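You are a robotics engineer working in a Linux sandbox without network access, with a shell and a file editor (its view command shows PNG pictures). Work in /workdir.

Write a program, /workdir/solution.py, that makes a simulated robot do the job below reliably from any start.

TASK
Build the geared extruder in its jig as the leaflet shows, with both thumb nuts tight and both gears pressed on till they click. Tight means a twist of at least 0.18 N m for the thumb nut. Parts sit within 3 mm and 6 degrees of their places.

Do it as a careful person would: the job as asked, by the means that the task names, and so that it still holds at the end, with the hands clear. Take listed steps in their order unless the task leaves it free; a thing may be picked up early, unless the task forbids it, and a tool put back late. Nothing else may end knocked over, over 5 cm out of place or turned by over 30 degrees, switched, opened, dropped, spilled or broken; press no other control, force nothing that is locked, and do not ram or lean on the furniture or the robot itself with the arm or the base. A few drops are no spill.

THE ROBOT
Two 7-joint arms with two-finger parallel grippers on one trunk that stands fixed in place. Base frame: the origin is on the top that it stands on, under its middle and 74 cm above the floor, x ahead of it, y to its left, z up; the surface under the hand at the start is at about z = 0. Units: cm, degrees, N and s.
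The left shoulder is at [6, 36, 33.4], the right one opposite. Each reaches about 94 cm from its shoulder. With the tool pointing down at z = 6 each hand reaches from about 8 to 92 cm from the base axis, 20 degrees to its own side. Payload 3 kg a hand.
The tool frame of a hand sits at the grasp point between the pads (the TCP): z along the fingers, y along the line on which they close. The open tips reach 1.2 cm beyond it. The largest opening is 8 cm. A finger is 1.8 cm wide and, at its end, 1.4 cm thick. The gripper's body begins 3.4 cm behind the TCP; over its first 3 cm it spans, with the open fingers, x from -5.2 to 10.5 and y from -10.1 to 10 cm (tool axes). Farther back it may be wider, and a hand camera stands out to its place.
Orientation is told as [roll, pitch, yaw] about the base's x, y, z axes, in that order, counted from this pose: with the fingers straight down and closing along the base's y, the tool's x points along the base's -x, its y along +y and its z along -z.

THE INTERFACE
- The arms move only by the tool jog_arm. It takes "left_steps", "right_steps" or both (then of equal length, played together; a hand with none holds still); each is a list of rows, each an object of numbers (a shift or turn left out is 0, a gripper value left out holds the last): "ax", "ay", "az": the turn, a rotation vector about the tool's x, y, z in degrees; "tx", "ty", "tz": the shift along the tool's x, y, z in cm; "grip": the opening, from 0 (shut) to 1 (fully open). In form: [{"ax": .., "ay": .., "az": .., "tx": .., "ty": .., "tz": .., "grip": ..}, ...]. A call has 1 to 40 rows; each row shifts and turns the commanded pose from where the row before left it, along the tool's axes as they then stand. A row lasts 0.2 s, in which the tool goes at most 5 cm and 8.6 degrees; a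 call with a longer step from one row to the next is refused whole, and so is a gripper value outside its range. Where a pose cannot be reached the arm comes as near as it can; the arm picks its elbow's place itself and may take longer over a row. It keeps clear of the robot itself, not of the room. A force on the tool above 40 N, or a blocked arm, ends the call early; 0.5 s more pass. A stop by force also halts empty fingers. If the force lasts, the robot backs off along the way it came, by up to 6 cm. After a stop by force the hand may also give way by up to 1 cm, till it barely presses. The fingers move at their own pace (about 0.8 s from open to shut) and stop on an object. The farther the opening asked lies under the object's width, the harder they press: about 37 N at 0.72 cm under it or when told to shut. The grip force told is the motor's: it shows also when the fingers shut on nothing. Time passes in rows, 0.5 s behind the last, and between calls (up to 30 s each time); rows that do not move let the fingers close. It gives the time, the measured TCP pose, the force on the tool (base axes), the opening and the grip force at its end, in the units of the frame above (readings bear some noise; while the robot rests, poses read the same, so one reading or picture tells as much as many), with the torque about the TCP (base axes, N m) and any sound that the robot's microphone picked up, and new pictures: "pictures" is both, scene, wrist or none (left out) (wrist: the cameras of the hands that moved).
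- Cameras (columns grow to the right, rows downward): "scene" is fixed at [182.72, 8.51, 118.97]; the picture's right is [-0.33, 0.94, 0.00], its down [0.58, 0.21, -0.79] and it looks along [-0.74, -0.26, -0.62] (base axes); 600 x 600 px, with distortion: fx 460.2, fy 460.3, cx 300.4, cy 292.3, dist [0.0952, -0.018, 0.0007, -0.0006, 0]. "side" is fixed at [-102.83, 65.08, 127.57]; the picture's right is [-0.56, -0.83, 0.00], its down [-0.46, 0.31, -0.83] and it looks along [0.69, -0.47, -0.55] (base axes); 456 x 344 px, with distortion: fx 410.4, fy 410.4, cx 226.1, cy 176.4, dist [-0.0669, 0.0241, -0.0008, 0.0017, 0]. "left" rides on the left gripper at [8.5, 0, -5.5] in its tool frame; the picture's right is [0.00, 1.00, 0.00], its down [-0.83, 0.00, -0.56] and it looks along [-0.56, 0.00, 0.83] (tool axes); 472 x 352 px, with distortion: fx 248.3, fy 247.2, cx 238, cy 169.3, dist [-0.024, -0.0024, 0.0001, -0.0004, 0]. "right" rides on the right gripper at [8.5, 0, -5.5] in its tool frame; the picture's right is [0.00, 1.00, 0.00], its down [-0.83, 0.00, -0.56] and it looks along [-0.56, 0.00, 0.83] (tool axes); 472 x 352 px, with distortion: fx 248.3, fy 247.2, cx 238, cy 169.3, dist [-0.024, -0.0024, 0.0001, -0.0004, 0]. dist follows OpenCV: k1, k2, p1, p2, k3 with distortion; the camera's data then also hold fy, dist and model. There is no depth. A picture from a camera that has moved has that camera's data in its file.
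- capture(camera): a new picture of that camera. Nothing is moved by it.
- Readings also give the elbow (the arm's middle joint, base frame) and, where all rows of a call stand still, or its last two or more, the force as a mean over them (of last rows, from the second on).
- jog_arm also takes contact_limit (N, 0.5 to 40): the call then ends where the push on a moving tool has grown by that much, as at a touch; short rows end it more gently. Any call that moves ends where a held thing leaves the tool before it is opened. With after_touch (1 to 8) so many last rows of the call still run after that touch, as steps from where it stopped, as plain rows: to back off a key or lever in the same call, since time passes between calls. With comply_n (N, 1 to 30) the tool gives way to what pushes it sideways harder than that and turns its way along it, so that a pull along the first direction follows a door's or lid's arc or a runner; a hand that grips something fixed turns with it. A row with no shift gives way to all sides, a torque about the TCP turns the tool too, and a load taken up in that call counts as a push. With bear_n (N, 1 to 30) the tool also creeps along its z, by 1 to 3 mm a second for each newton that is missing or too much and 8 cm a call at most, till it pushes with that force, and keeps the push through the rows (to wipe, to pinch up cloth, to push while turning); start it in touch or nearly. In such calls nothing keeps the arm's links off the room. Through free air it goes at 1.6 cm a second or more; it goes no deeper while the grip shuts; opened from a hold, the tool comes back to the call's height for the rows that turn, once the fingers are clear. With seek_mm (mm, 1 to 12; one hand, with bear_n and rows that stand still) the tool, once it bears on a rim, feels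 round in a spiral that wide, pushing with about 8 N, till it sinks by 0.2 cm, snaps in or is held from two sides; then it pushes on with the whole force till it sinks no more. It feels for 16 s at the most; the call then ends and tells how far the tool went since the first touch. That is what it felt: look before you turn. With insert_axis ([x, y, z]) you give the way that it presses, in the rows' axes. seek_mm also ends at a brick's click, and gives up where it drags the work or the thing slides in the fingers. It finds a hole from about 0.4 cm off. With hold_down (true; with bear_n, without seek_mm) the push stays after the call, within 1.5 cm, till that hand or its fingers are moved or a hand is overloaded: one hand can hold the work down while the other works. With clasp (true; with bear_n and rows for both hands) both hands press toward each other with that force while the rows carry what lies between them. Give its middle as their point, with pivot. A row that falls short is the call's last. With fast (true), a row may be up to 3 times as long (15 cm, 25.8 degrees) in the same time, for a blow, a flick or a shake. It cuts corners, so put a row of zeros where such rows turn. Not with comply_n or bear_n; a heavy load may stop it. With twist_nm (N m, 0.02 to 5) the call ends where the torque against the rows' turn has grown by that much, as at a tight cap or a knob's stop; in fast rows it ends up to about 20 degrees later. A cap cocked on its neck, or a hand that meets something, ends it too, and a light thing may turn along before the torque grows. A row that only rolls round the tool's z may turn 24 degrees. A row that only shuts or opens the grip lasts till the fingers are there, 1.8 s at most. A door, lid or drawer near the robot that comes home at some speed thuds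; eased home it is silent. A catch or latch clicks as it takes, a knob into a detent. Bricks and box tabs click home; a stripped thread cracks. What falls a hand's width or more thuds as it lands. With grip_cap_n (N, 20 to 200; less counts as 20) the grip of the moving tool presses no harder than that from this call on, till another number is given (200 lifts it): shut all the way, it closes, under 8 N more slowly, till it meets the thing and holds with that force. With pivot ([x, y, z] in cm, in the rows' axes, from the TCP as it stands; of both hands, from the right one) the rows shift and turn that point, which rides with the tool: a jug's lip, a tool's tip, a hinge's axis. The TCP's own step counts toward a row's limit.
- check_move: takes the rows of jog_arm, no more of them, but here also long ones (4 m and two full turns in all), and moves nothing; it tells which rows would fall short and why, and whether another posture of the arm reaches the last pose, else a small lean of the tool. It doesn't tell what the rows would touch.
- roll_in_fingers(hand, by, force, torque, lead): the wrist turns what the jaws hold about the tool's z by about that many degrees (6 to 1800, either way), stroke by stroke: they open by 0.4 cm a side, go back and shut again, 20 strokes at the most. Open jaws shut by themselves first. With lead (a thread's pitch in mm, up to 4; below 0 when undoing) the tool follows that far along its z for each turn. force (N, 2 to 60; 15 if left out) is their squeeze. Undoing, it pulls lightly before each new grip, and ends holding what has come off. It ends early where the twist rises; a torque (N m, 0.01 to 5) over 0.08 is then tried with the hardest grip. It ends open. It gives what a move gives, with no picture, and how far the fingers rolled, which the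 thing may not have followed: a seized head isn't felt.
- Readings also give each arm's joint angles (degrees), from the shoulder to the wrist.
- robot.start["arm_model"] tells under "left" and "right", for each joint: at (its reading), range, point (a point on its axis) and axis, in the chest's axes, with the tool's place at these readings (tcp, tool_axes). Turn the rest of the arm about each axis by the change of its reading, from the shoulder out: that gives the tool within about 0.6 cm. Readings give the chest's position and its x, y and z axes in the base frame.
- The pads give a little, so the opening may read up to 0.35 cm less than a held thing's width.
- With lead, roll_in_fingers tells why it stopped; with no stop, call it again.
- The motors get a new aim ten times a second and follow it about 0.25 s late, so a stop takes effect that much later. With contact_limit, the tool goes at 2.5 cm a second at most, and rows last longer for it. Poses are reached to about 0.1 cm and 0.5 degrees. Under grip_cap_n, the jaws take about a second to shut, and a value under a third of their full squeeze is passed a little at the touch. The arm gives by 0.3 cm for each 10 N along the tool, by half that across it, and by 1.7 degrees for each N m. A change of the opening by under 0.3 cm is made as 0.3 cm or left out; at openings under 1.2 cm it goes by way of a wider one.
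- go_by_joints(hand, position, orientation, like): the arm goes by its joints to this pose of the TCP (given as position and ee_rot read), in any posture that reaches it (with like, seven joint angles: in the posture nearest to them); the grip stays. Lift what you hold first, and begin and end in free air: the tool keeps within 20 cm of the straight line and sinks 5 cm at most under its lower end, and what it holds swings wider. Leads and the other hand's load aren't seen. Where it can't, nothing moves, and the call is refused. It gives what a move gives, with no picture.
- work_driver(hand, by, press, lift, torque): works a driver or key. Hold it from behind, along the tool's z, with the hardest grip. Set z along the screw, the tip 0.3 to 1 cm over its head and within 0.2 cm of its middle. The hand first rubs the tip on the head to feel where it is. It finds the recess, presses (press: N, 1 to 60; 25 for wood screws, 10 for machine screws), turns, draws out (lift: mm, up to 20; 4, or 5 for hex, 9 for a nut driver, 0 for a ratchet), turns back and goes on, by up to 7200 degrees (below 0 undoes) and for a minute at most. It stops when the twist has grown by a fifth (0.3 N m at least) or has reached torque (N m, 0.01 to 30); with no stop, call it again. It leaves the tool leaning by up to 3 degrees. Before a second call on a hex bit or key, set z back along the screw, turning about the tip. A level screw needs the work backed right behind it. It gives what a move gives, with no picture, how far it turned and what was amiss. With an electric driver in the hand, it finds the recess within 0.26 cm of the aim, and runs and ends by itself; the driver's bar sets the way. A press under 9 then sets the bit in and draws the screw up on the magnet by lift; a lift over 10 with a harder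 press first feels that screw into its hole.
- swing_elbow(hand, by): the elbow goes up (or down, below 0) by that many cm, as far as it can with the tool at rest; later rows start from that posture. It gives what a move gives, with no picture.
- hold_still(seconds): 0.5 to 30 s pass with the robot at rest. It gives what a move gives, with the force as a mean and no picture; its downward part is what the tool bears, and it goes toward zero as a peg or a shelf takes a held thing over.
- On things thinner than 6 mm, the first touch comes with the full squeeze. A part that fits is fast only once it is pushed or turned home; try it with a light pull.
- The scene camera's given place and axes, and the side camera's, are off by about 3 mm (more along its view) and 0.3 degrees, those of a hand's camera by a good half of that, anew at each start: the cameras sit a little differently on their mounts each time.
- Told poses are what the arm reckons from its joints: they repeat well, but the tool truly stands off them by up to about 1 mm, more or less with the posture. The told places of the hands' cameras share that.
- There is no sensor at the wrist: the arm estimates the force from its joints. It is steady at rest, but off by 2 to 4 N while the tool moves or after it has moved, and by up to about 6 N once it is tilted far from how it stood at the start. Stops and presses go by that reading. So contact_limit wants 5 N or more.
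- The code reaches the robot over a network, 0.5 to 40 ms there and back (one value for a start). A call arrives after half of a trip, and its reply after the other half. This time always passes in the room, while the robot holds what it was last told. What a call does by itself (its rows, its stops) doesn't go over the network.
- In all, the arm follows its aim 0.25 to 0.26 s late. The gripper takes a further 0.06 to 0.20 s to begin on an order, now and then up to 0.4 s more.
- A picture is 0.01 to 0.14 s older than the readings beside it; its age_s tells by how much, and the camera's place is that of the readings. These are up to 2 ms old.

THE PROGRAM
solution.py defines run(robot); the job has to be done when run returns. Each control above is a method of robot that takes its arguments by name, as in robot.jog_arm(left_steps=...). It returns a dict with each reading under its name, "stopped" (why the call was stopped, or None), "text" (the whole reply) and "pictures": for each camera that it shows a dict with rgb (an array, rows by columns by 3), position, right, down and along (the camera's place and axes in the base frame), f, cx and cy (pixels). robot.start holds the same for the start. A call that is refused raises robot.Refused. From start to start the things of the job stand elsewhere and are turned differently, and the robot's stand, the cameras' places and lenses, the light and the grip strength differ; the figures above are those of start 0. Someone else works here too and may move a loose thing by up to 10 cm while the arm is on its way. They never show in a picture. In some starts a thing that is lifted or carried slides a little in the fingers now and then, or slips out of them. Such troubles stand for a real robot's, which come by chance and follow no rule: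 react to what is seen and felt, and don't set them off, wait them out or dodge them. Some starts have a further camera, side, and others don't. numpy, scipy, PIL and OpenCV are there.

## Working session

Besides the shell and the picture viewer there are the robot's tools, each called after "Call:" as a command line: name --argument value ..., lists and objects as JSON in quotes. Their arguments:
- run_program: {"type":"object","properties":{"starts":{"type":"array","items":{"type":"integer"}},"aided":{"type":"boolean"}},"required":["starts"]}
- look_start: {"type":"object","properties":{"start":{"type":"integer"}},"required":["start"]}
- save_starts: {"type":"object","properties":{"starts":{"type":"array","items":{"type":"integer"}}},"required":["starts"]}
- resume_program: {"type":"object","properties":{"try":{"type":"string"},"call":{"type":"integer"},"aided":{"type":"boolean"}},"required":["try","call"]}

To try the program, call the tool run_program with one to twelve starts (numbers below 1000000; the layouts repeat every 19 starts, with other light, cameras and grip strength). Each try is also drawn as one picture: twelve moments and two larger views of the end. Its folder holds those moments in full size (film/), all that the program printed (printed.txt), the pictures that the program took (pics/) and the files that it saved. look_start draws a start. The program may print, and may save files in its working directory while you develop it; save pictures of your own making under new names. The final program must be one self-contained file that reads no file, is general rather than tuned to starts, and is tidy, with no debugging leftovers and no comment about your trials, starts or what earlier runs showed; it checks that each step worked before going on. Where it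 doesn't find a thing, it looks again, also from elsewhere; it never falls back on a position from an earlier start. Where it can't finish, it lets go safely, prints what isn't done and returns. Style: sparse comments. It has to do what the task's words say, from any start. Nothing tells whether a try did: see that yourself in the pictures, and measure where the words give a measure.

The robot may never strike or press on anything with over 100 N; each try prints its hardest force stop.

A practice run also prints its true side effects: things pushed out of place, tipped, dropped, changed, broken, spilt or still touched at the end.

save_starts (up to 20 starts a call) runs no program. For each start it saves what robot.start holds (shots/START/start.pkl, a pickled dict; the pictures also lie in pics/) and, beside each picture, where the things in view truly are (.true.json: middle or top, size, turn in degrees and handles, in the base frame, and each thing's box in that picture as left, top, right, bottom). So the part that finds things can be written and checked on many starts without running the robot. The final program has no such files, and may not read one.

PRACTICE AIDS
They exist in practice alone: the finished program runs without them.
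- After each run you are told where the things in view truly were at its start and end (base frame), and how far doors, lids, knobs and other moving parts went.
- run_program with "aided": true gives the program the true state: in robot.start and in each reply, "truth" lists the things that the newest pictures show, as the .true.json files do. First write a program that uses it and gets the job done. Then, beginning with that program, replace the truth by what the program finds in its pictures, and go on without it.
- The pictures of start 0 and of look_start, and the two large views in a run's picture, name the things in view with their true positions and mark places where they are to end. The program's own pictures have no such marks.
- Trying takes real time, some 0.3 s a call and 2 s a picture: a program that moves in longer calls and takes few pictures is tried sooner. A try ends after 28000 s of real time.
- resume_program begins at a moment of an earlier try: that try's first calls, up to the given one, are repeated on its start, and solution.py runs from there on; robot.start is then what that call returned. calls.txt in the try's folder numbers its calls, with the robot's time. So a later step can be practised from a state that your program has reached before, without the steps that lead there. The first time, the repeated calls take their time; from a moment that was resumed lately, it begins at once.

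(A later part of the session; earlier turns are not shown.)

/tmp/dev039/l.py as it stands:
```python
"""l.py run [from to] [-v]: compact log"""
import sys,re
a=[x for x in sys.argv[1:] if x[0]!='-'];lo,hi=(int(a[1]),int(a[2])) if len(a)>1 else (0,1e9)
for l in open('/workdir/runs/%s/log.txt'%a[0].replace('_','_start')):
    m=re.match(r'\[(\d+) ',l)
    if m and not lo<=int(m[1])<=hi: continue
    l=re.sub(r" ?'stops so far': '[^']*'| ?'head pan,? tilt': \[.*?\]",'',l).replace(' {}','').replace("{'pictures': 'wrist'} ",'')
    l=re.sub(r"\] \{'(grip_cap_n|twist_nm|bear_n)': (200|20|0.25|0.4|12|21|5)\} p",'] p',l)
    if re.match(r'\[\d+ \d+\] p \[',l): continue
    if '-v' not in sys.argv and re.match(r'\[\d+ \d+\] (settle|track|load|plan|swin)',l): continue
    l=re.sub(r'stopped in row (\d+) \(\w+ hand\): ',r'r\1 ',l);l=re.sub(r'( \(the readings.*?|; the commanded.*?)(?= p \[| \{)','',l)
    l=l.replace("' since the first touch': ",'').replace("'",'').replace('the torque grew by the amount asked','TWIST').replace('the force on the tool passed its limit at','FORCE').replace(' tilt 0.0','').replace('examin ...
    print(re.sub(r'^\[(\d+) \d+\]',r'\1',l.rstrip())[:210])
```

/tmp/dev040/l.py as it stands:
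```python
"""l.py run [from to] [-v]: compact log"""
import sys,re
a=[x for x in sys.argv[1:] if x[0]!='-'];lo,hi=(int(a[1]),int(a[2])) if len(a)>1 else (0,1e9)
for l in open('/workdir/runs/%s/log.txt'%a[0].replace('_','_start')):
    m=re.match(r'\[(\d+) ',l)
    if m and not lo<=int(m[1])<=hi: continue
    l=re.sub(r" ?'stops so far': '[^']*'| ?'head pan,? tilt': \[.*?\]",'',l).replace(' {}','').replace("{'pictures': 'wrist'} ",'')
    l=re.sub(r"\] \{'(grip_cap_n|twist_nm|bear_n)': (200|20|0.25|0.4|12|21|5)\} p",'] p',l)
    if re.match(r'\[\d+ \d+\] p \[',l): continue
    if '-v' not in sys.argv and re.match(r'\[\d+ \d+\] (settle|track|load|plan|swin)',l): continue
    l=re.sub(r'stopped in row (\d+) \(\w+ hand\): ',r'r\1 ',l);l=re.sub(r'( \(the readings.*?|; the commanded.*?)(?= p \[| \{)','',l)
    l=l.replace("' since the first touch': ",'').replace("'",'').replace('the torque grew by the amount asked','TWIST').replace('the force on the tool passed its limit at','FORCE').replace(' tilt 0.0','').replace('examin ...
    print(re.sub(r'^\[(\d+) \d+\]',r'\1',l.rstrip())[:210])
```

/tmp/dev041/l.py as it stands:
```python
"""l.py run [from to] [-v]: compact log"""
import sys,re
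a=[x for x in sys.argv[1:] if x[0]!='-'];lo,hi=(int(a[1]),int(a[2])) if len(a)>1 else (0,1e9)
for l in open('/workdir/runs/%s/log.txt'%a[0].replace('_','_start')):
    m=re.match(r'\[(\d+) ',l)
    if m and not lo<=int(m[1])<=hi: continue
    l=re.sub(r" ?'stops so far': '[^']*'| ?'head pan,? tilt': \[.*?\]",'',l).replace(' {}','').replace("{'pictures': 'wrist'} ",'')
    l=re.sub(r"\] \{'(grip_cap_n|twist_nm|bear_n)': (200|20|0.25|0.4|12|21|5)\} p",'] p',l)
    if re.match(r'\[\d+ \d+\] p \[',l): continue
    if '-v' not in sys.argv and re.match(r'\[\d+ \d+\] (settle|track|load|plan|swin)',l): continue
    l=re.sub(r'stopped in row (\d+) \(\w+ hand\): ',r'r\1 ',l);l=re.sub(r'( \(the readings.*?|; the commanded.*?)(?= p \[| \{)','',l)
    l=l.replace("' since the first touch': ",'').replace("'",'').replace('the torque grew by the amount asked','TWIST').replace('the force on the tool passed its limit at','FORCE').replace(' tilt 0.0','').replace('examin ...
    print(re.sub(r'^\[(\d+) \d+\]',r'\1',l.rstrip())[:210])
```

Call:
run_program --starts '[126,151,152,153,154,155,156,157,158,159,160,161]' --aided true

```text
start 126: the program ran to its end; ended at 1421 s after 509 calls; force stops 0; side effects: none; picture: runs/041_start126/film.png
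truly, at the start (base frame, cm): extruder motor middle [75.5, -10.2, 4.0], turned -19.0 degrees; sealed bearing middle [75.7, -3.0, 2.0], turned 180.0 degrees; drive shaft middle [64.2, -3.0, 3.4], turned 180.0 degrees; idler arm middle [65.2, 9.5, 2.2], turned 29.0 degrees; sealed bearing middle [70.2, -3.0, 2.0], turned 180.0 degrees; idler spring middle [84.2, -3.1, 0.6], turned 21.0 degrees; filament guide middle [76.3, 0.9, 1.8], turned -174.0 degrees; cover plate middle [47.7, -9.0, 2.1], turned -180.0 degrees; thumb nut middle [47.8, -15.4, 1.6], turned -9.0 degrees; thumb nut middle [35.0, 7.7, 1.6], turned -118.0 degrees; small gear middle [27.9, -11.3, 1.9], turned -50.0 degrees; large gear middle [17.0, -6.9, 1.9], turned -78.0 degrees; extruder leaflet middle [49.3, -30.8, 13.3], turned -179.0 degrees; extruder frame middle [47.7, 6.0, 3.6], turned -180.0 degrees; extruder kit board middle [47.7, -1.5, 1.0], turned -180.0 degrees; blue network lead middle [93.0, 12.8, 0.3]
truly, at the end (base frame, cm): extruder motor middle [51.0, 6.0, 4.5], turned -91.0 degrees; sealed bearing middle [44.4, 6.0, 4.2], turned 119.0 degrees; drive shaft middle [46.5, 6.1, 5.5], turned 105.0 degrees; idler arm middle [44.1, 6.8, 4.0], turned 179.0 degrees; sealed bearing middle [46.5, 6.1, 3.4], turned 114.0 degrees; idler spring middle [42.1, 8.1, 3.6], turned 180.0 degrees; filament guide middle [46.0, 8.8, 4.0], turned 180.0 degrees; cover plate middle [47.8, 6.0, 5.5], turned 180.0 degrees; thumb nut middle [54.4, 6.0, 6.6], turned -126.0 degrees; thumb nut middle [41.3, 6.0, 6.6], turned -113.0 degrees; small gear middle [51.0, 6.0, 7.0], turned 66.0 degrees; large gear middle [46.5, 6.1, 7.0], turned 163.0 degrees; extruder leaflet middle [49.3, -30.8, 13.3], turned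 -179.0 degrees
The extruder is built.
built 12

start 151: the program ran to its end; ended at 1717 s after 607 calls; force stops 0; side effects: none; picture: runs/041_start151/film.png
truly, at the start (base frame, cm): extruder motor middle [53.0, 14.3, 4.0], turned -41.0 degrees; sealed bearing middle [75.7, -3.0, 2.0], turned -180.0 degrees; drive shaft middle [64.2, -3.0, 3.4], turned -180.0 degrees; idler arm middle [76.4, 8.6, 2.6], turned -146.0 degrees; sealed bearing middle [70.2, -3.0, 2.0], turned -180.0 degrees; idler spring middle [76.8, -9.6, 1.4], turned -6.0 degrees; filament guide middle [59.8, 1.0, 1.8], turned -128.0 degrees; cover plate middle [47.7, -9.0, 2.1], turned -180.0 degrees; thumb nut middle [59.9, 6.7, 1.6], turned -89.0 degrees; thumb nut middle [38.3, -14.2, 1.6], turned 170.0 degrees; small gear middle [32.3, -6.4, 1.9], turned 93.0 degrees; large gear middle [19.9, -7.0, 1.9], turned 162.0 degrees; extruder leaflet middle [45.6, -31.3, 13.3], turned 180.0 degrees; extruder frame middle [47.7, 6.0, 3.6], turned -180.0 degrees; extruder kit board middle [47.7, -1.5, 1.0], turned -180.0 degrees
truly, at the end (base frame, cm): extruder motor middle [51.0, 6.1, 4.5], turned 0.0 degrees; sealed bearing middle [44.5, 6.0, 4.2], turned 111.0 degrees; drive shaft middle [46.5, 6.1, 5.5], turned -13.0 degrees; idler arm middle [44.2, 6.8, 4.0], turned 179.0 degrees; idler spring middle [42.1, 8.1, 3.6], turned 0.0 degrees; filament guide middle [45.9, 8.8, 4.0], turned -180.0 degrees; cover plate middle [47.8, 6.1, 5.5], turned 180.0 degrees; thumb nut middle [41.3, 6.0, 6.6], turned -52.0 degrees; thumb nut middle [54.4, 6.0, 6.6], turned 59.0 degrees; small gear middle [51.0, 6.1, 7.0], turned -157.0 degrees; large gear middle [46.5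, 6.1, 7.0], turned -70.0 degrees; extruder leaflet middle [45.6, -31.3, 13.3], turned 180.0 degrees
idler arm: it slipped out of the fingers
The extruder is built.
built 12

start 152: the program ran to its end; ended at 1611 s after 583 calls; force stops 0; side effects: none; picture: runs/041_start152/film.png
truly, at the start (base frame, cm): extruder motor middle [72.5, 13.0, 4.0], turned -129.0 degrees; sealed bearing middle [75.7, -3.0, 2.0], turned 180.0 degrees; drive shaft middle [64.2, -3.0, 3.4], turned 180.0 degrees; idler arm middle [73.0, -14.5, 1.8], turned 103.0 degrees; sealed bearing middle [70.2, -3.0, 2.0], turned 180.0 degrees; idler spring middle [77.8, 6.7, 1.4], turned -98.0 degrees; filament guide middle [38.6, -1.7, 1.8], turned -112.0 degrees; cover plate middle [47.7, -9.0, 2.1], turned -180.0 degrees; thumb nut middle [14.9, 1.4, 1.6], turned 125.0 degrees; thumb nut middle [22.8, -0.8, 1.6], turned 141.0 degrees; large gear middle [29.5, -10.7, 1.9], turned -111.0 degrees; extruder leaflet middle [47.5, -30.2, 13.3], turned 180.0 degrees; extruder frame middle [47.7, 6.0, 3.6], turned -180.0 degrees; extruder kit board middle [47.7, -1.5, 1.0], turned -180.0 degrees
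truly, at the end (base frame, cm): extruder motor middle [51.0, 6.1, 4.5], turned -89.0 degrees; sealed bearing middle [44.4, 6.0, 4.2], turned 102.0 degrees; drive shaft middle [46.4, 6.0, 5.5], turned -99.0 degrees; idler arm middle [44.1, 6.7, 4.0], turned 179.0 degrees; sealed bearing middle [46.5, 6.0, 3.4], turned -110.0 degrees; idler spring middle [42.2, 7.9, 3.6], turned 0.0 degrees; filament guide middle [45.9, 8.8, 4.0], turned -180.0 degrees; cover plate middle [47.7, 6.0, 5.5], turned -180.0 degrees; thumb nut middle [54.4, 6.1, 6.6], turned 80.0 degrees; thumb nut middle [41.3, 6.0, 6.6], turned 165.0 degrees; small gear middle [51.0, 6.1, 7.0], turned -2.0 degrees; large gear middle [46.4, 6.0, 7.0], turned 155.0 degrees; extruder leaflet middle [47.5, -30.2, 13.3], turned 180.0 degrees
second thumb nut: it slipped out of the fingers
The extruder is built.
built 12

start 153: the program ran to its end; ended at 1673 s after 636 calls; force stops 0; side effects: none; picture: runs/041_start153/film.png
truly, at the start (base frame, cm): extruder motor middle [40.8, -2.3, 4.0], turned -130.0 degrees; sealed bearing middle [75.7, -3.0, 2.0], turned -180.0 degrees; drive shaft middle [64.2, -3.0, 3.4], turned -180.0 degrees; idler arm middle [64.7, -10.1, 1.8], turned 173.0 degrees; sealed bearing middle [70.2, -3.0, 2.0], turned -180.0 degrees; idler spring middle [80.3, -12.2, 1.4], turned -8.0 degrees; filament guide middle [67.4, 14.6, 1.8], turned 55.0 degrees; cover plate middle [47.7, -9.0, 2.1], turned -180.0 degrees; thumb nut middle [25.7, 11.4, 1.6], turned 50.0 degrees; thumb nut middle [55.2, 13.9, 1.6], turned 146.0 degrees; small gear middle [46.3, -16.8, 1.9], turned 135.0 degrees; large gear middle [33.9, 12.0, 1.9], turned -109.0 degrees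; extruder leaflet middle [50.7, -30.3, 13.3], turned -178.0 degrees; extruder kit board middle [47.7, -1.5, 1.0], turned -180.0 degrees; extruder frame middle [47.7, 6.0, 3.6], turned -180.0 degrees
truly, at the end (base frame, cm): extruder motor middle [51.0, 6.1, 4.5], turned 0.0 degrees; sealed bearing middle [44.5, 6.1, 4.2], turned 103.0 degrees; drive shaft middle [46.5, 6.1, 5.5], turned 133.0 degrees; idler arm middle [44.2, 6.8, 4.0], turned 177.0 degrees; idler spring middle [42.2, 8.1, 3.6], turned 0.0 degrees; filament guide middle [45.9, 8.8, 4.0], turned 180.0 degrees; cover plate middle [47.8, 6.1, 5.5], turned 180.0 degrees; thumb nut middle [54.3, 6.0, 6.6], turned 123.0 degrees; thumb nut middle [41.2, 6.1, 6.6], turned -161.0 degrees; small gear middle [51.0, 6.1, 7.0], turned -131.0 degrees; large gear middle [46.5, 6.1, 7.0], turned -27.0 degrees; extruder leaflet middle [50.7, -30.3, 13.3], turned -178.0 degrees
The extruder is built.
built 12

start 154: the program ran to its end; ended at 1444 s after 528 calls; force stops 0; side effects: none; picture: runs/041_start154/film.png
truly, at the start (base frame, cm): extruder motor middle [60.6, -10.5, 4.0], turned -153.0 degrees; sealed bearing middle [75.7, -3.0, 2.0], turned 180.0 degrees; drive shaft middle [64.2, -3.0, 3.4], turned 180.0 degrees; idler arm middle [80.8, 3.1, 1.8], turned 154.0 degrees; sealed bearing middle [70.2, -3.0, 2.0], turned 180.0 degrees; idler spring middle [52.8, 13.0, 1.4], turned -93.0 degrees; filament guide middle [76.0, -11.9, 1.8], turned -158.0 degrees; cover plate middle [47.7, -9.0, 2.1], turned -180.0 degrees; thumb nut middle [42.8, -16.2, 1.6], turned -103.0 degrees; thumb nut middle [19.8, 11.5, 1.6], turned -120.0 degrees; small gear middle [20.1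, 6.1, 1.9], turned -83.0 degrees; large gear middle [31.7, -5.6, 1.9], turned 44.0 degrees; extruder leaflet middle [47.7, -29.5, 13.3], turned 180.0 degrees; extruder frame middle [47.7, 6.0, 3.6], turned -180.0 degrees; extruder kit board middle [47.7, -1.5, 1.0], turned -180.0 degrees; blue network lead middle [93.0, 12.8, 0.3]
truly, at the end (base frame, cm): extruder motor middle [51.0, 5.9, 4.5], turned -90.0 degrees; sealed bearing middle [44.6, 5.9, 4.2], turned 109.0 degrees; drive shaft middle [46.5, 5.9, 5.5], turned -104.0 degrees; idler arm middle [44.3, 6.7, 4.0], turned 177.0 degrees; idler spring middle [42.4, 8.0, 3.6], turned 1.0 degrees; filament guide middle [46.1, 8.7, 4.0], turned 180.0 degrees; cover plate middle [47.8, 5.9, 5.5], turned 179.0 degrees; thumb nut middle [54.4, 5.9, 6.6], turned 132.0 degrees; thumb nut middle [41.3, 6.0, 6.6], turned -102.0 degrees; small gear middle [51.0, 5.9, 7.0], turned 162.0 degrees; large gear middle [46.5, 5.9, 7.0], turned 144.0 degrees; extruder leaflet middle [47.7, -29.5, 13.3], turned 180.0 degrees
The extruder is built.
built 12

start 155: the program ran to its end; ended at 1529 s after 553 calls; force stops 0; side effects: none; picture: runs/041_start155/film.png
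truly, at the start (base frame, cm): extruder motor middle [69.6, -15.2, 4.0], turned -33.0 degrees; sealed bearing middle [75.7, -3.0, 2.0], turned -180.0 degrees; drive shaft middle [64.2, -3.0, 3.4], turned 180.0 degrees; idler arm middle [79.3, 14.2, 1.8], turned 123.0 degrees; sealed bearing middle [70.2, -3.0, 2.0], turned -180.0 degrees; idler spring middle [56.0, 0.5, 1.4], turned 63.0 degrees; filament guide middle [46.0, -14.9, 1.8], turned -123.0 degrees; cover plate middle [47.7, -9.0, 2.1], turned -180.0 degrees; thumb nut middle [14.6, 10.9, 1.6], turned 42.0 degrees; thumb nut middle [24.2, -16.6, 1.6], turned -136.0 degrees; small gear middle [41.1, -3.1, 1.9], turned 45.0 degrees; large gear middle [13.5, -8.4, 1.8], turned 71.0 degrees; extruder leaflet middle [46.1, -30.7, 13.3], turned -178.0 degrees; extruder frame middle [47.7, 6.0, 3.6], turned -180.0 degrees; extruder kit board middle [47.7, -1.5, 1.0], turned -180.0 degrees; blue network lead middle [93.0, 12.8, 0.3]
truly, at the end (base frame, cm): extruder motor middle [50.8, 6.1, 4.5], turned 90.0 degrees; sealed bearing middle [44.4, 6.1, 4.2], turned 116.0 degrees; drive shaft middle [46.4, 6.1, 5.5], turned -105.0 degrees; idler arm middle [44.0, 6.8, 4.0], turned 179.0 degrees; sealed bearing middle [46.4, 6.1, 3.4], turned -128.0 degrees; idler spring middle [42.0, 8.0, 3.6], turned 0.0 degrees; filament guide middle [45.9, 8.8, 4.0], turned 180.0 degrees; cover plate middle [47.6, 6.1, 5.5], turned 180.0 degrees; thumb nut middle [41.2, 6.1, 6.6], turned 65.0 degrees; thumb nut middle [54.3, 6.1, 6.6], turned -67.0 degrees; small gear middle [50.8, 6.1, 7.0], turned -31.0 degrees; large gear middle [46.4, 6.1, 7.0], turned 47.0 degrees; extruder leaflet middle [46.1, -30.7, 13.3], turned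 -178.0 degrees
shaft bearing: it slipped out of the fingers
The extruder is built.
built 12

start 156: the program ran to its end; ended at 1685 s after 622 calls; force stops 0; side effects: none; picture: runs/041_start156/film.png
truly, at the start (base frame, cm): extruder motor middle [59.5, -10.0, 4.0], turned 158.0 degrees; sealed bearing middle [75.7, -3.0, 2.0], turned 180.0 degrees; drive shaft middle [64.2, -3.0, 3.4], turned 180.0 degrees; idler arm middle [78.0, -15.2, 1.8], turned -130.0 degrees; sealed bearing middle [70.2, -3.0, 2.0], turned 180.0 degrees; idler spring middle [65.9, -11.0, 1.4], turned -15.0 degrees; filament guide middle [85.1, 0.2, 1.0], turned -64.0 degrees; cover plate middle [47.7, -9.0, 2.1], turned -180.0 degrees; thumb nut middle [32.1, 13.3, 1.6], turned 163.0 degrees; thumb nut middle [42.9, -14.6, 1.6], turned -97.0 degrees; small gear middle [19.8, -14.9, 1.9], turned -129.0 degrees; large gear middle [44.3, 14.9, 1.9], turned 16.0 degrees; extruder leaflet middle [44.4, -30.3, 13.3], turned 180.0 degrees; extruder frame middle [47.7, 6.0, 3.6], turned -180.0 degrees; extruder kit board middle [47.7, -1.5, 1.0], turned -180.0 degrees; blue network lead middle [93.0, 12.8, 0.3]
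truly, at the end (base frame, cm): extruder motor middle [51.0, 6.0, 4.5], turned -91.0 degrees; sealed bearing middle [44.5, 6.0, 4.2], turned 116.0 degrees; drive shaft middle [46.5, 5.9, 5.5], turned -106.0 degrees; idler arm middle [44.2, 6.7, 4.0], turned 177.0 degrees; idler spring middle [42.4, 7.9, 3.6], turned 0.0 degrees; filament guide middle [46.0, 8.7, 4.0], turned 180.0 degrees; cover plate middle [47.8, 5.9, 5.5], turned 180.0 degrees; thumb nut middle [41.3, 6.0, 6.6], turned -140.0 degrees; thumb nut middle [54.4, 5.9, 6.6], turned 158.0 degrees; small gear middle [51.0, 6.0, 7.0], turned 0.0 degrees; large gear middle [46.5, 5.9, 7.0], turned 93.0 degrees; extruder leaflet middle [44.2, -31.3, 13.3], turned -179.0 degrees
idler arm: it slipped out of the fingers
idler arm: it slipped out of the fingers
The extruder is built.
built 12

start 157: the program ran to its end; ended at 1541 s after 536 calls; force stops 0; side effects: none; picture: runs/041_start157/film.png
truly, at the start (base frame, cm): extruder motor middle [52.4, 15.0, 4.0], turned -69.0 degrees; sealed bearing middle [75.7, -3.0, 2.0], turned -180.0 degrees; drive shaft middle [64.2, -3.0, 3.4], turned -180.0 degrees; idler arm middle [84.8, 7.5, 1.2], turned -19.0 degrees; sealed bearing middle [70.2, -3.0, 2.0], turned -180.0 degrees; idler spring middle [66.1, 10.2, 1.7], turned -74.0 degrees; filament guide middle [65.5, -10.5, 1.8], turned -146.0 degrees; cover plate middle [47.7, -9.0, 2.1], turned -180.0 degrees; thumb nut middle [27.9, -1.3, 1.6], turned 172.0 degrees; thumb nut middle [37.9, 13.4, 1.6], turned -28.0 degrees; small gear middle [30.8, -8.0, 1.9], turned -78.0 degrees; large gear middle [18.2, 13.0, 1.9], turned -87.0 degrees; extruder leaflet middle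 [47.4, -29.9, 13.3], turned -179.0 degrees; extruder kit board middle [47.7, -1.5, 1.0], turned -180.0 degrees; extruder frame middle [47.7, 6.0, 3.6], turned -180.0 degrees
truly, at the end (base frame, cm): extruder motor middle [51.0, 6.1, 4.5], turned -1.0 degrees; sealed bearing middle [44.5, 6.0, 4.2], turned 105.0 degrees; drive shaft middle [46.5, 6.0, 5.5], turned -25.0 degrees; idler arm middle [44.2, 6.8, 4.0], turned 178.0 degrees; sealed bearing middle [46.5, 6.0, 3.4], turned -38.0 degrees; idler spring middle [42.2, 8.0, 3.6], turned -180.0 degrees; filament guide middle [46.0, 8.8, 4.0], turned 180.0 degrees; cover plate middle [47.8, 6.0, 5.5], turned -180.0 degrees; thumb nut middle [54.4, 6.0, 6.6], turned -94.0 degrees; thumb nut middle [41.3, 6.0, 6.6], turned 21.0 degrees; small gear middle [50.9, 6.0, 7.0], turned -159.0 degrees; large gear middle [46.4, 6.0, 7.0], turned 153.0 degrees; extruder leaflet middle [47.4, -29.9, 13.3], turned -179.0 degrees
The extruder is built.
built 12

start 158: the program ran to its end; ended at 1787 s after 618 calls; force stops 1, the hardest at 40 N; side effects: none; picture: runs/041_start158/film.png
truly, at the start (base frame, cm): extruder motor middle [65.6, 12.3, 4.0], turned -95.0 degrees; sealed bearing middle [75.7, -3.0, 2.0], turned -180.0 degrees; drive shaft middle [64.2, -3.0, 3.4], turned -180.0 degrees; idler arm middle [58.0, 15.0, 1.8], turned 10.0 degrees; sealed bearing middle [70.2, -3.0, 2.0], turned -180.0 degrees; idler spring middle [61.8, 0.1, 1.4], turned -6.0 degrees; filament guide middle [60.5, -13.2, 1.8], turned -123.0 degrees; cover plate middle [47.7, -9.0, 2.1], turned -180.0 degrees; thumb nut middle [42.0, -2.8, 1.6], turned -112.0 degrees; thumb nut middle [36.1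, -14.4, 1.6], turned 47.0 degrees; small gear middle [52.8, 13.9, 1.9], turned -46.0 degrees; large gear middle [19.1, -8.3, 1.9], turned 145.0 degrees; extruder leaflet middle [50.0, -31.6, 13.3], turned -180.0 degrees; extruder kit board middle [47.7, -1.5, 1.0], turned -180.0 degrees; extruder frame middle [47.7, 6.0, 3.6], turned -180.0 degrees; blue network lead middle [93.0, 12.9, 0.3]
truly, at the end (base frame, cm): extruder motor middle [51.0, 6.0, 4.5], turned 0.0 degrees; sealed bearing middle [44.5, 6.0, 4.2], turned 113.0 degrees; drive shaft middle [46.5, 6.0, 5.5], turned -104.0 degrees; idler arm middle [44.1, 6.8, 4.0], turned 180.0 degrees; sealed bearing middle [46.5, 6.0, 3.4], turned -105.0 degrees; idler spring middle [42.3, 8.0, 3.6], turned -1.0 degrees; filament guide middle [46.0, 8.8, 4.0], turned 179.0 degrees; cover plate middle [47.8, 6.1, 5.5], turned -180.0 degrees; thumb nut middle [41.3, 6.1, 6.6], turned -68.0 degrees; thumb nut middle [54.4, 6.1, 6.6], turned 170.0 degrees; small gear middle [51.0, 6.0, 7.0], turned -131.0 degrees; large gear middle [46.5, 6.0, 7.0], turned -103.0 degrees; extruder leaflet middle [50.0, -31.6, 13.3], turned -180.0 degrees
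spring: the fingers cannot get at it
spring: the fingers cannot get at it
spring: the fingers cannot get at it
spring: the fingers cannot get at it
spring: the fingers cannot get at it
spring: the fingers cannot get at it
second thumb nut: it slipped out of the fingers
The extruder is built.
built 12

start 159: the program ran to its end; ended at 1539 s after 567 calls; force stops 0; side effects: none; picture: runs/041_start159/film.png
truly, at the start (base frame, cm): extruder motor middle [84.6, -7.0, 3.6], turned 152.0 degrees; sealed bearing middle [75.7, -3.0, 2.0], turned 180.0 degrees; drive shaft middle [64.2, -3.0, 3.4], turned 180.0 degrees; idler arm middle [63.2, -9.7, 1.8], turned -167.0 degrees; sealed bearing middle [70.2, -3.0, 2.0], turned 180.0 degrees; idler spring middle [43.6, 0.1, 1.4], turned -131.0 degrees; filament guide middle [55.4, 13.5, 1.8], turned 105.0 degrees; cover plate middle [47.7, -9.0, 2.1], turned 180.0 degrees; thumb nut middle [58.3, -6.4, 1.6], turned 103.0 degrees; thumb nut middle [35.8, 1.2, 1.6], turned -91.0 degrees; small gear middle [35.8, -17.0, 1.9], turned -175.0 degrees; large gear middle [17.8, 12.5, 1.9], turned 15.0 degrees; extruder leaflet middle [45.7, -31.0, 13.3], turned -180.0 degrees; extruder frame middle [47.7, 6.0, 3.6], turned 180.0 degrees; extruder kit board middle [47.7, -1.5, 1.0], turned 180.0 degrees
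truly, at the end (base frame, cm): extruder motor middle [51.1, 5.9, 4.5], turned 0.0 degrees; sealed bearing middle [44.4, 6.0, 4.2], turned 103.0 degrees; drive shaft middle [46.6, 6.0, 5.5], turned 105.0 degrees; idler arm middle [44.1, 6.7, 4.0], turned 179.0 degrees; idler spring middle [42.2, 8.1, 3.6], turned 0.0 degrees; filament guide middle [46.0, 8.7, 4.0], turned 180.0 degrees; cover plate middle [47.8, 5.9, 5.5], turned -180.0 degrees; thumb nut middle [54.4, 6.0, 6.6], turned 171.0 degrees; thumb nut middle [41.3, 6.0, 6.6], turned 1.0 degrees; small gear middle [51.1, 5.9, 7.0], turned -67.0 degrees; large gear middle [46.6, 6.0, 7.0], turned 101.0 degrees; extruder leaflet middle [45.7, -31.0, 13.3], turned -180.0 degrees
The extruder is built.
built 12

start 160: the program ran to its end; ended at 1476 s after 554 calls; force stops 0; side effects: none; picture: runs/041_start160/film.png
truly, at the start (base frame, cm): extruder motor middle [78.6, 11.4, 4.0], turned 132.0 degrees; sealed bearing middle [75.7, -3.0, 2.0], turned -180.0 degrees; drive shaft middle [64.2, -3.0, 3.4], turned -180.0 degrees; idler arm middle [85.2, -4.9, 1.0], turned 3.0 degrees; sealed bearing middle [70.2, -3.0, 2.0], turned -180.0 degrees; idler spring middle [45.8, 11.0, 1.4], turned 175.0 degrees; filament guide middle [54.7, -3.8, 1.8], turned -39.0 degrees; cover plate middle [47.7, -9.0, 2.1], turned -180.0 degrees; thumb nut middle [37.2, -13.2, 1.6], turned 0.0 degrees; thumb nut middle [38.4, -2.1, 1.6], turned -145.0 degrees; small gear middle [39.1, 13.8, 1.9], turned 11.0 degrees; large gear middle [17.1, 2.8, 1.9], turned 166.0 degrees; extruder leaflet middle [46.3, -31.0, 13.3], turned 179.0 degrees; extruder kit board middle [47.7, -1.5, 1.0], turned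 -180.0 degrees; extruder frame middle [47.7, 6.0, 3.6], turned -180.0 degrees
truly, at the end (base frame, cm): extruder motor middle [50.9, 6.1, 4.5], turned -179.0 degrees; sealed bearing middle [44.4, 6.2, 4.2], turned 103.0 degrees; drive shaft middle [46.5, 6.2, 5.5], turned -103.0 degrees; idler arm middle [44.1, 6.9, 4.0], turned 180.0 degrees; sealed bearing middle [46.4, 6.2, 3.4], turned -116.0 degrees; idler spring middle [42.1, 8.1, 3.6], turned -180.0 degrees; filament guide middle [45.9, 8.9, 4.0], turned -180.0 degrees; cover plate middle [47.7, 6.1, 5.5], turned -180.0 degrees; thumb nut middle [54.3, 6.1, 6.6], turned -94.0 degrees; thumb nut middle [41.2, 6.1, 6.6], turned -100.0 degrees; small gear middle [50.9, 6.1, 7.0], turned -103.0 degrees; large gear middle [46.5, 6.2, 7.0], turned 56.0 degrees; extruder leaflet middle [46.3, -31.0, 13.3], turned 179.0 degrees
spring: the fingers met something on their way down
The extruder is built.
built 12

start 161: the program ran to its end; ended at 1442 s after 527 calls; force stops 0; side effects: none; picture: runs/041_start161/film.png
truly, at the start (base frame, cm): extruder motor middle [57.3, -2.7, 4.0], turned 100.0 degrees; sealed bearing middle [75.7, -3.0, 2.0], turned -180.0 degrees; drive shaft middle [64.2, -3.0, 3.4], turned -180.0 degrees; idler arm middle [85.0, -7.1, 1.0], turned -162.0 degrees; sealed bearing middle [70.2, -3.0, 2.0], turned -180.0 degrees; idler spring middle [76.5, 0.5, 1.4], turned 163.0 degrees; filament guide middle [80.3, 8.5, 1.8], turned 59.0 degrees; cover plate middle [47.7, -9.0, 2.1], turned -180.0 degrees; thumb nut middle [35.3, -8.7, 1.6], turned 169.0 degrees; thumb nut middle [37.9, -1.2, 1.6], turned -80.0 degrees; small gear middle [43.7,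 13.6, 1.9], turned 4.0 degrees; large gear middle [16.6, 11.2, 1.9], turned -84.0 degrees; extruder leaflet middle [44.9, -31.0, 13.3], turned -180.0 degrees; extruder kit board middle [47.7, -1.5, 1.0], turned -180.0 degrees; extruder frame middle [47.7, 6.0, 3.6], turned -180.0 degrees
truly, at the end (base frame, cm): extruder motor middle [51.1, 6.0, 4.5], turned -180.0 degrees; sealed bearing middle [44.5, 6.0, 4.2], turned 115.0 degrees; drive shaft middle [46.5, 6.0, 5.5], turned -104.0 degrees; idler arm middle [44.2, 6.7, 4.0], turned 178.0 degrees; sealed bearing middle [46.5, 6.0, 3.4], turned -103.0 degrees; idler spring middle [42.3, 7.9, 3.6], turned 180.0 degrees; filament guide middle [46.0, 8.8, 4.0], turned 180.0 degrees; cover plate middle [47.8, 6.1, 5.5], turned 180.0 degrees; thumb nut middle [54.4, 6.0, 6.6], turned -147.0 degrees; thumb nut middle [41.3, 6.0, 6.6], turned -31.0 degrees; small gear middle [51.0, 5.9, 7.0], turned -111.0 degrees; large gear middle [46.5, 6.0, 7.0], turned 166.0 degrees; extruder leaflet middle [44.9, -31.0, 13.3], turned -180.0 degrees
The extruder is built.
built 12
```

```bash
cd /workdir && python3 dev/mk.py final; n=$(grep "STEP 6" runs/041_start158/log.txt | sed 's/^\[\([0-9]*\) .*/\1/'); m=$(grep "STEP 7" runs/041_start158/log.txt | sed 's/^\[\([0-9]*\) .*/\1/'); python3 dev/l.py 041_158 $n $m | grep -v ">> recover\|cannot get" | cut -c1-170; grep "passed its limit" runs/041_start158/log.txt | cut -c1-260
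```

```text
1862 lines
loads; undefined: set()
214 ex idler arm 0.78 [43.95 3.86 2.97] yaw -3.5 | true [44.1 6.7 4.0] yaw 177.0 tilt 0 err [0.03 0.01 -0.03]
214 MISFIT [0.03 -0.02 0.] kit [-3.74 -2.11 2.18] yaw -3.3
214 === STEP 6 spring real 848
219 ex spring 0.69 [61.83 0.25 1.37] yaw 173.4 | true [61.8 0.2 1.4] yaw -6.0 tilt 11 err [0.03 0.05 -0.03]
231 TOUCH p [42.15 8.39 5.4] F [-1.5 1.0 0.2] Tz -0.04 gap 2.1
231 inserted None at [0.03 -0.03 0.73] yaw 0.2 tilt 0.4
238 ex spring 0.57 [42.11 8.17 3.58] yaw 1.6 tilt 14.4 | true [42.0 8.2 3.6] yaw 0.0 tilt 34 err [0.11 -0.03 -0.02]
238 MISFIT [0.1 -0.02 13.44] kit [-5.62 2.1 2.78] yaw 1.9 tilt 14.4
238 >> centre_spring
238 >> square_idler
258 ex spring 0.60 [42.01 8.14 3.52] yaw 1.4 tilt 12.6 | true [42.0 8.2 3.6] yaw 0.0 tilt 34 err [0.01 -0.06 -0.08]
258 MISFIT [0.16 -0.08 11.61] kit [-5.75 2.07 2.72] yaw 1.6 tilt 12.6
258 >> centre_spring
258 >> square_idler
278 ex spring 0.58 [42.03 8.15 3.52] yaw 1.8 tilt 11.7 | true [42.0 8.2 3.6] yaw 0.0 tilt 34 err [0.03 -0.05 -0.08]
278 MISFIT [0.14 -0.07 11.84] kit [-5.72 2.07 2.73] yaw 2.1 tilt 11.7
278 >> nudge
285 ex spring 0.55 [42.01 8.12 3.52] yaw 1.4 tilt 11.2 | true [42.0 8.2 3.6] yaw 0.0 tilt 34 err [0.01 -0.08 -0.08]
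285 MISFIT [0.13 -0.08 10.29] kit [-5.72 2.05 2.72] yaw 1.7 tilt 11.2
285 >> nudge
292 ex spring 0.60 [42.02 8.14 3.51] yaw 1.6 tilt 11.2 | true [42.0 8.2 3.6] yaw 0.0 tilt 34 err [0.02 -0.06 -0.09]
292 MISFIT [0.14 -0.09 11.32] kit [-5.73 2.06 2.71] yaw 1.9 tilt 11.2
292 >> nudge
299 ex spring 0.58 [42.01 8.11 3.48] yaw 1.5 tilt 12.0 | true [42.0 8.2 3.6] yaw 0.0 tilt 34 err [0.01 -0.09 -0.12]
299 MISFIT [0.13 -0.12 11.18] kit [-5.73 2.03 2.68] yaw 1.7 tilt 12.0
299 >> nudge
306 ex spring 0.61 [42.01 8.11 3.47] yaw 1.8 tilt 12.2 | true [42.0 8.2 3.6] yaw 0.0 tilt 34 err [0.01 -0.09 -0.13]
306 MISFIT [0.16 -0.13 11.42] kit [-5.75 2.05 2.67] yaw 2.1 tilt 12.2
306 >> nudge
313 ex spring 0.59 [42. 8.1 3.51] yaw 3.7 tilt 30.5 | true [42.0 8.2 3.6] yaw 0.0 tilt 34 err [0. -0.1 -0.09]
313 MISFIT [0.13 -0.09 10.53] kit [-5.72 2.04 2.71] yaw 3.9 tilt 30.5
313 >> nudge
320 ex spring 0.57 [41.98 8.12 3.41] yaw -0.0 tilt 75.0 | true [42.0 8.2 3.6] yaw 0.0 tilt 34 err [-0.02 -0.08 -0.19]
320 MISFIT [0.19 -0.18 0.23] kit [-5.79 2.04 2.62] yaw 0.2 tilt 75.0
320 === STEP 7 filament guide real 2574
[78 203] {'bear_n': 1} STOP:stopped in row 3 (left hand): the force on the tool passed its limit at 40 N (the readings are from after the stop); the commanded pose is now the mea p [46.5 5.94 5.0] F [-1.4 1.5 -0.7] Tz -0.11 gap 1.22
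```

```bash
cd /workdir && wc -l dev/p*.py solution.py
```

```text
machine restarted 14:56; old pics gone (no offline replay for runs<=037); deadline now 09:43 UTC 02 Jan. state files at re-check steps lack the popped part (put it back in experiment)
added: hob grip, second look at seat, green seeds. 038 = aided stress3 (tips guide before step 11 and 12) starts 72-80,85,87,88
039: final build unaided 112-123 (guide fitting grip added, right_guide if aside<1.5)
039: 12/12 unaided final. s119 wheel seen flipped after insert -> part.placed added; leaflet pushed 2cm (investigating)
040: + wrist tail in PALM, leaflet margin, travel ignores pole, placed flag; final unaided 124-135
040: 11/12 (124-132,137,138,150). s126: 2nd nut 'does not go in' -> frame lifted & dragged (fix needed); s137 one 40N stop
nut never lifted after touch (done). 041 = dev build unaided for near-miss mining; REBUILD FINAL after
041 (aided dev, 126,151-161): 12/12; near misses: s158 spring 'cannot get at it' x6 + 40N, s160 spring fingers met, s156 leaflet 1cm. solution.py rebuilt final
   203 dev/p1_geom.py
   240 dev/p2_kit.py
   312 dev/p3_vision.py
   209 dev/p4_world.py
   196 dev/p5_arm.py
   101 dev/p6_plan.py
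   601 dev/p7_job.py
  1862 solution.py
  3724 total
```

```bash
cd /workdir && cat dev/p7.py
```

```text
cat: dev/p7.py: No such file or directory
```

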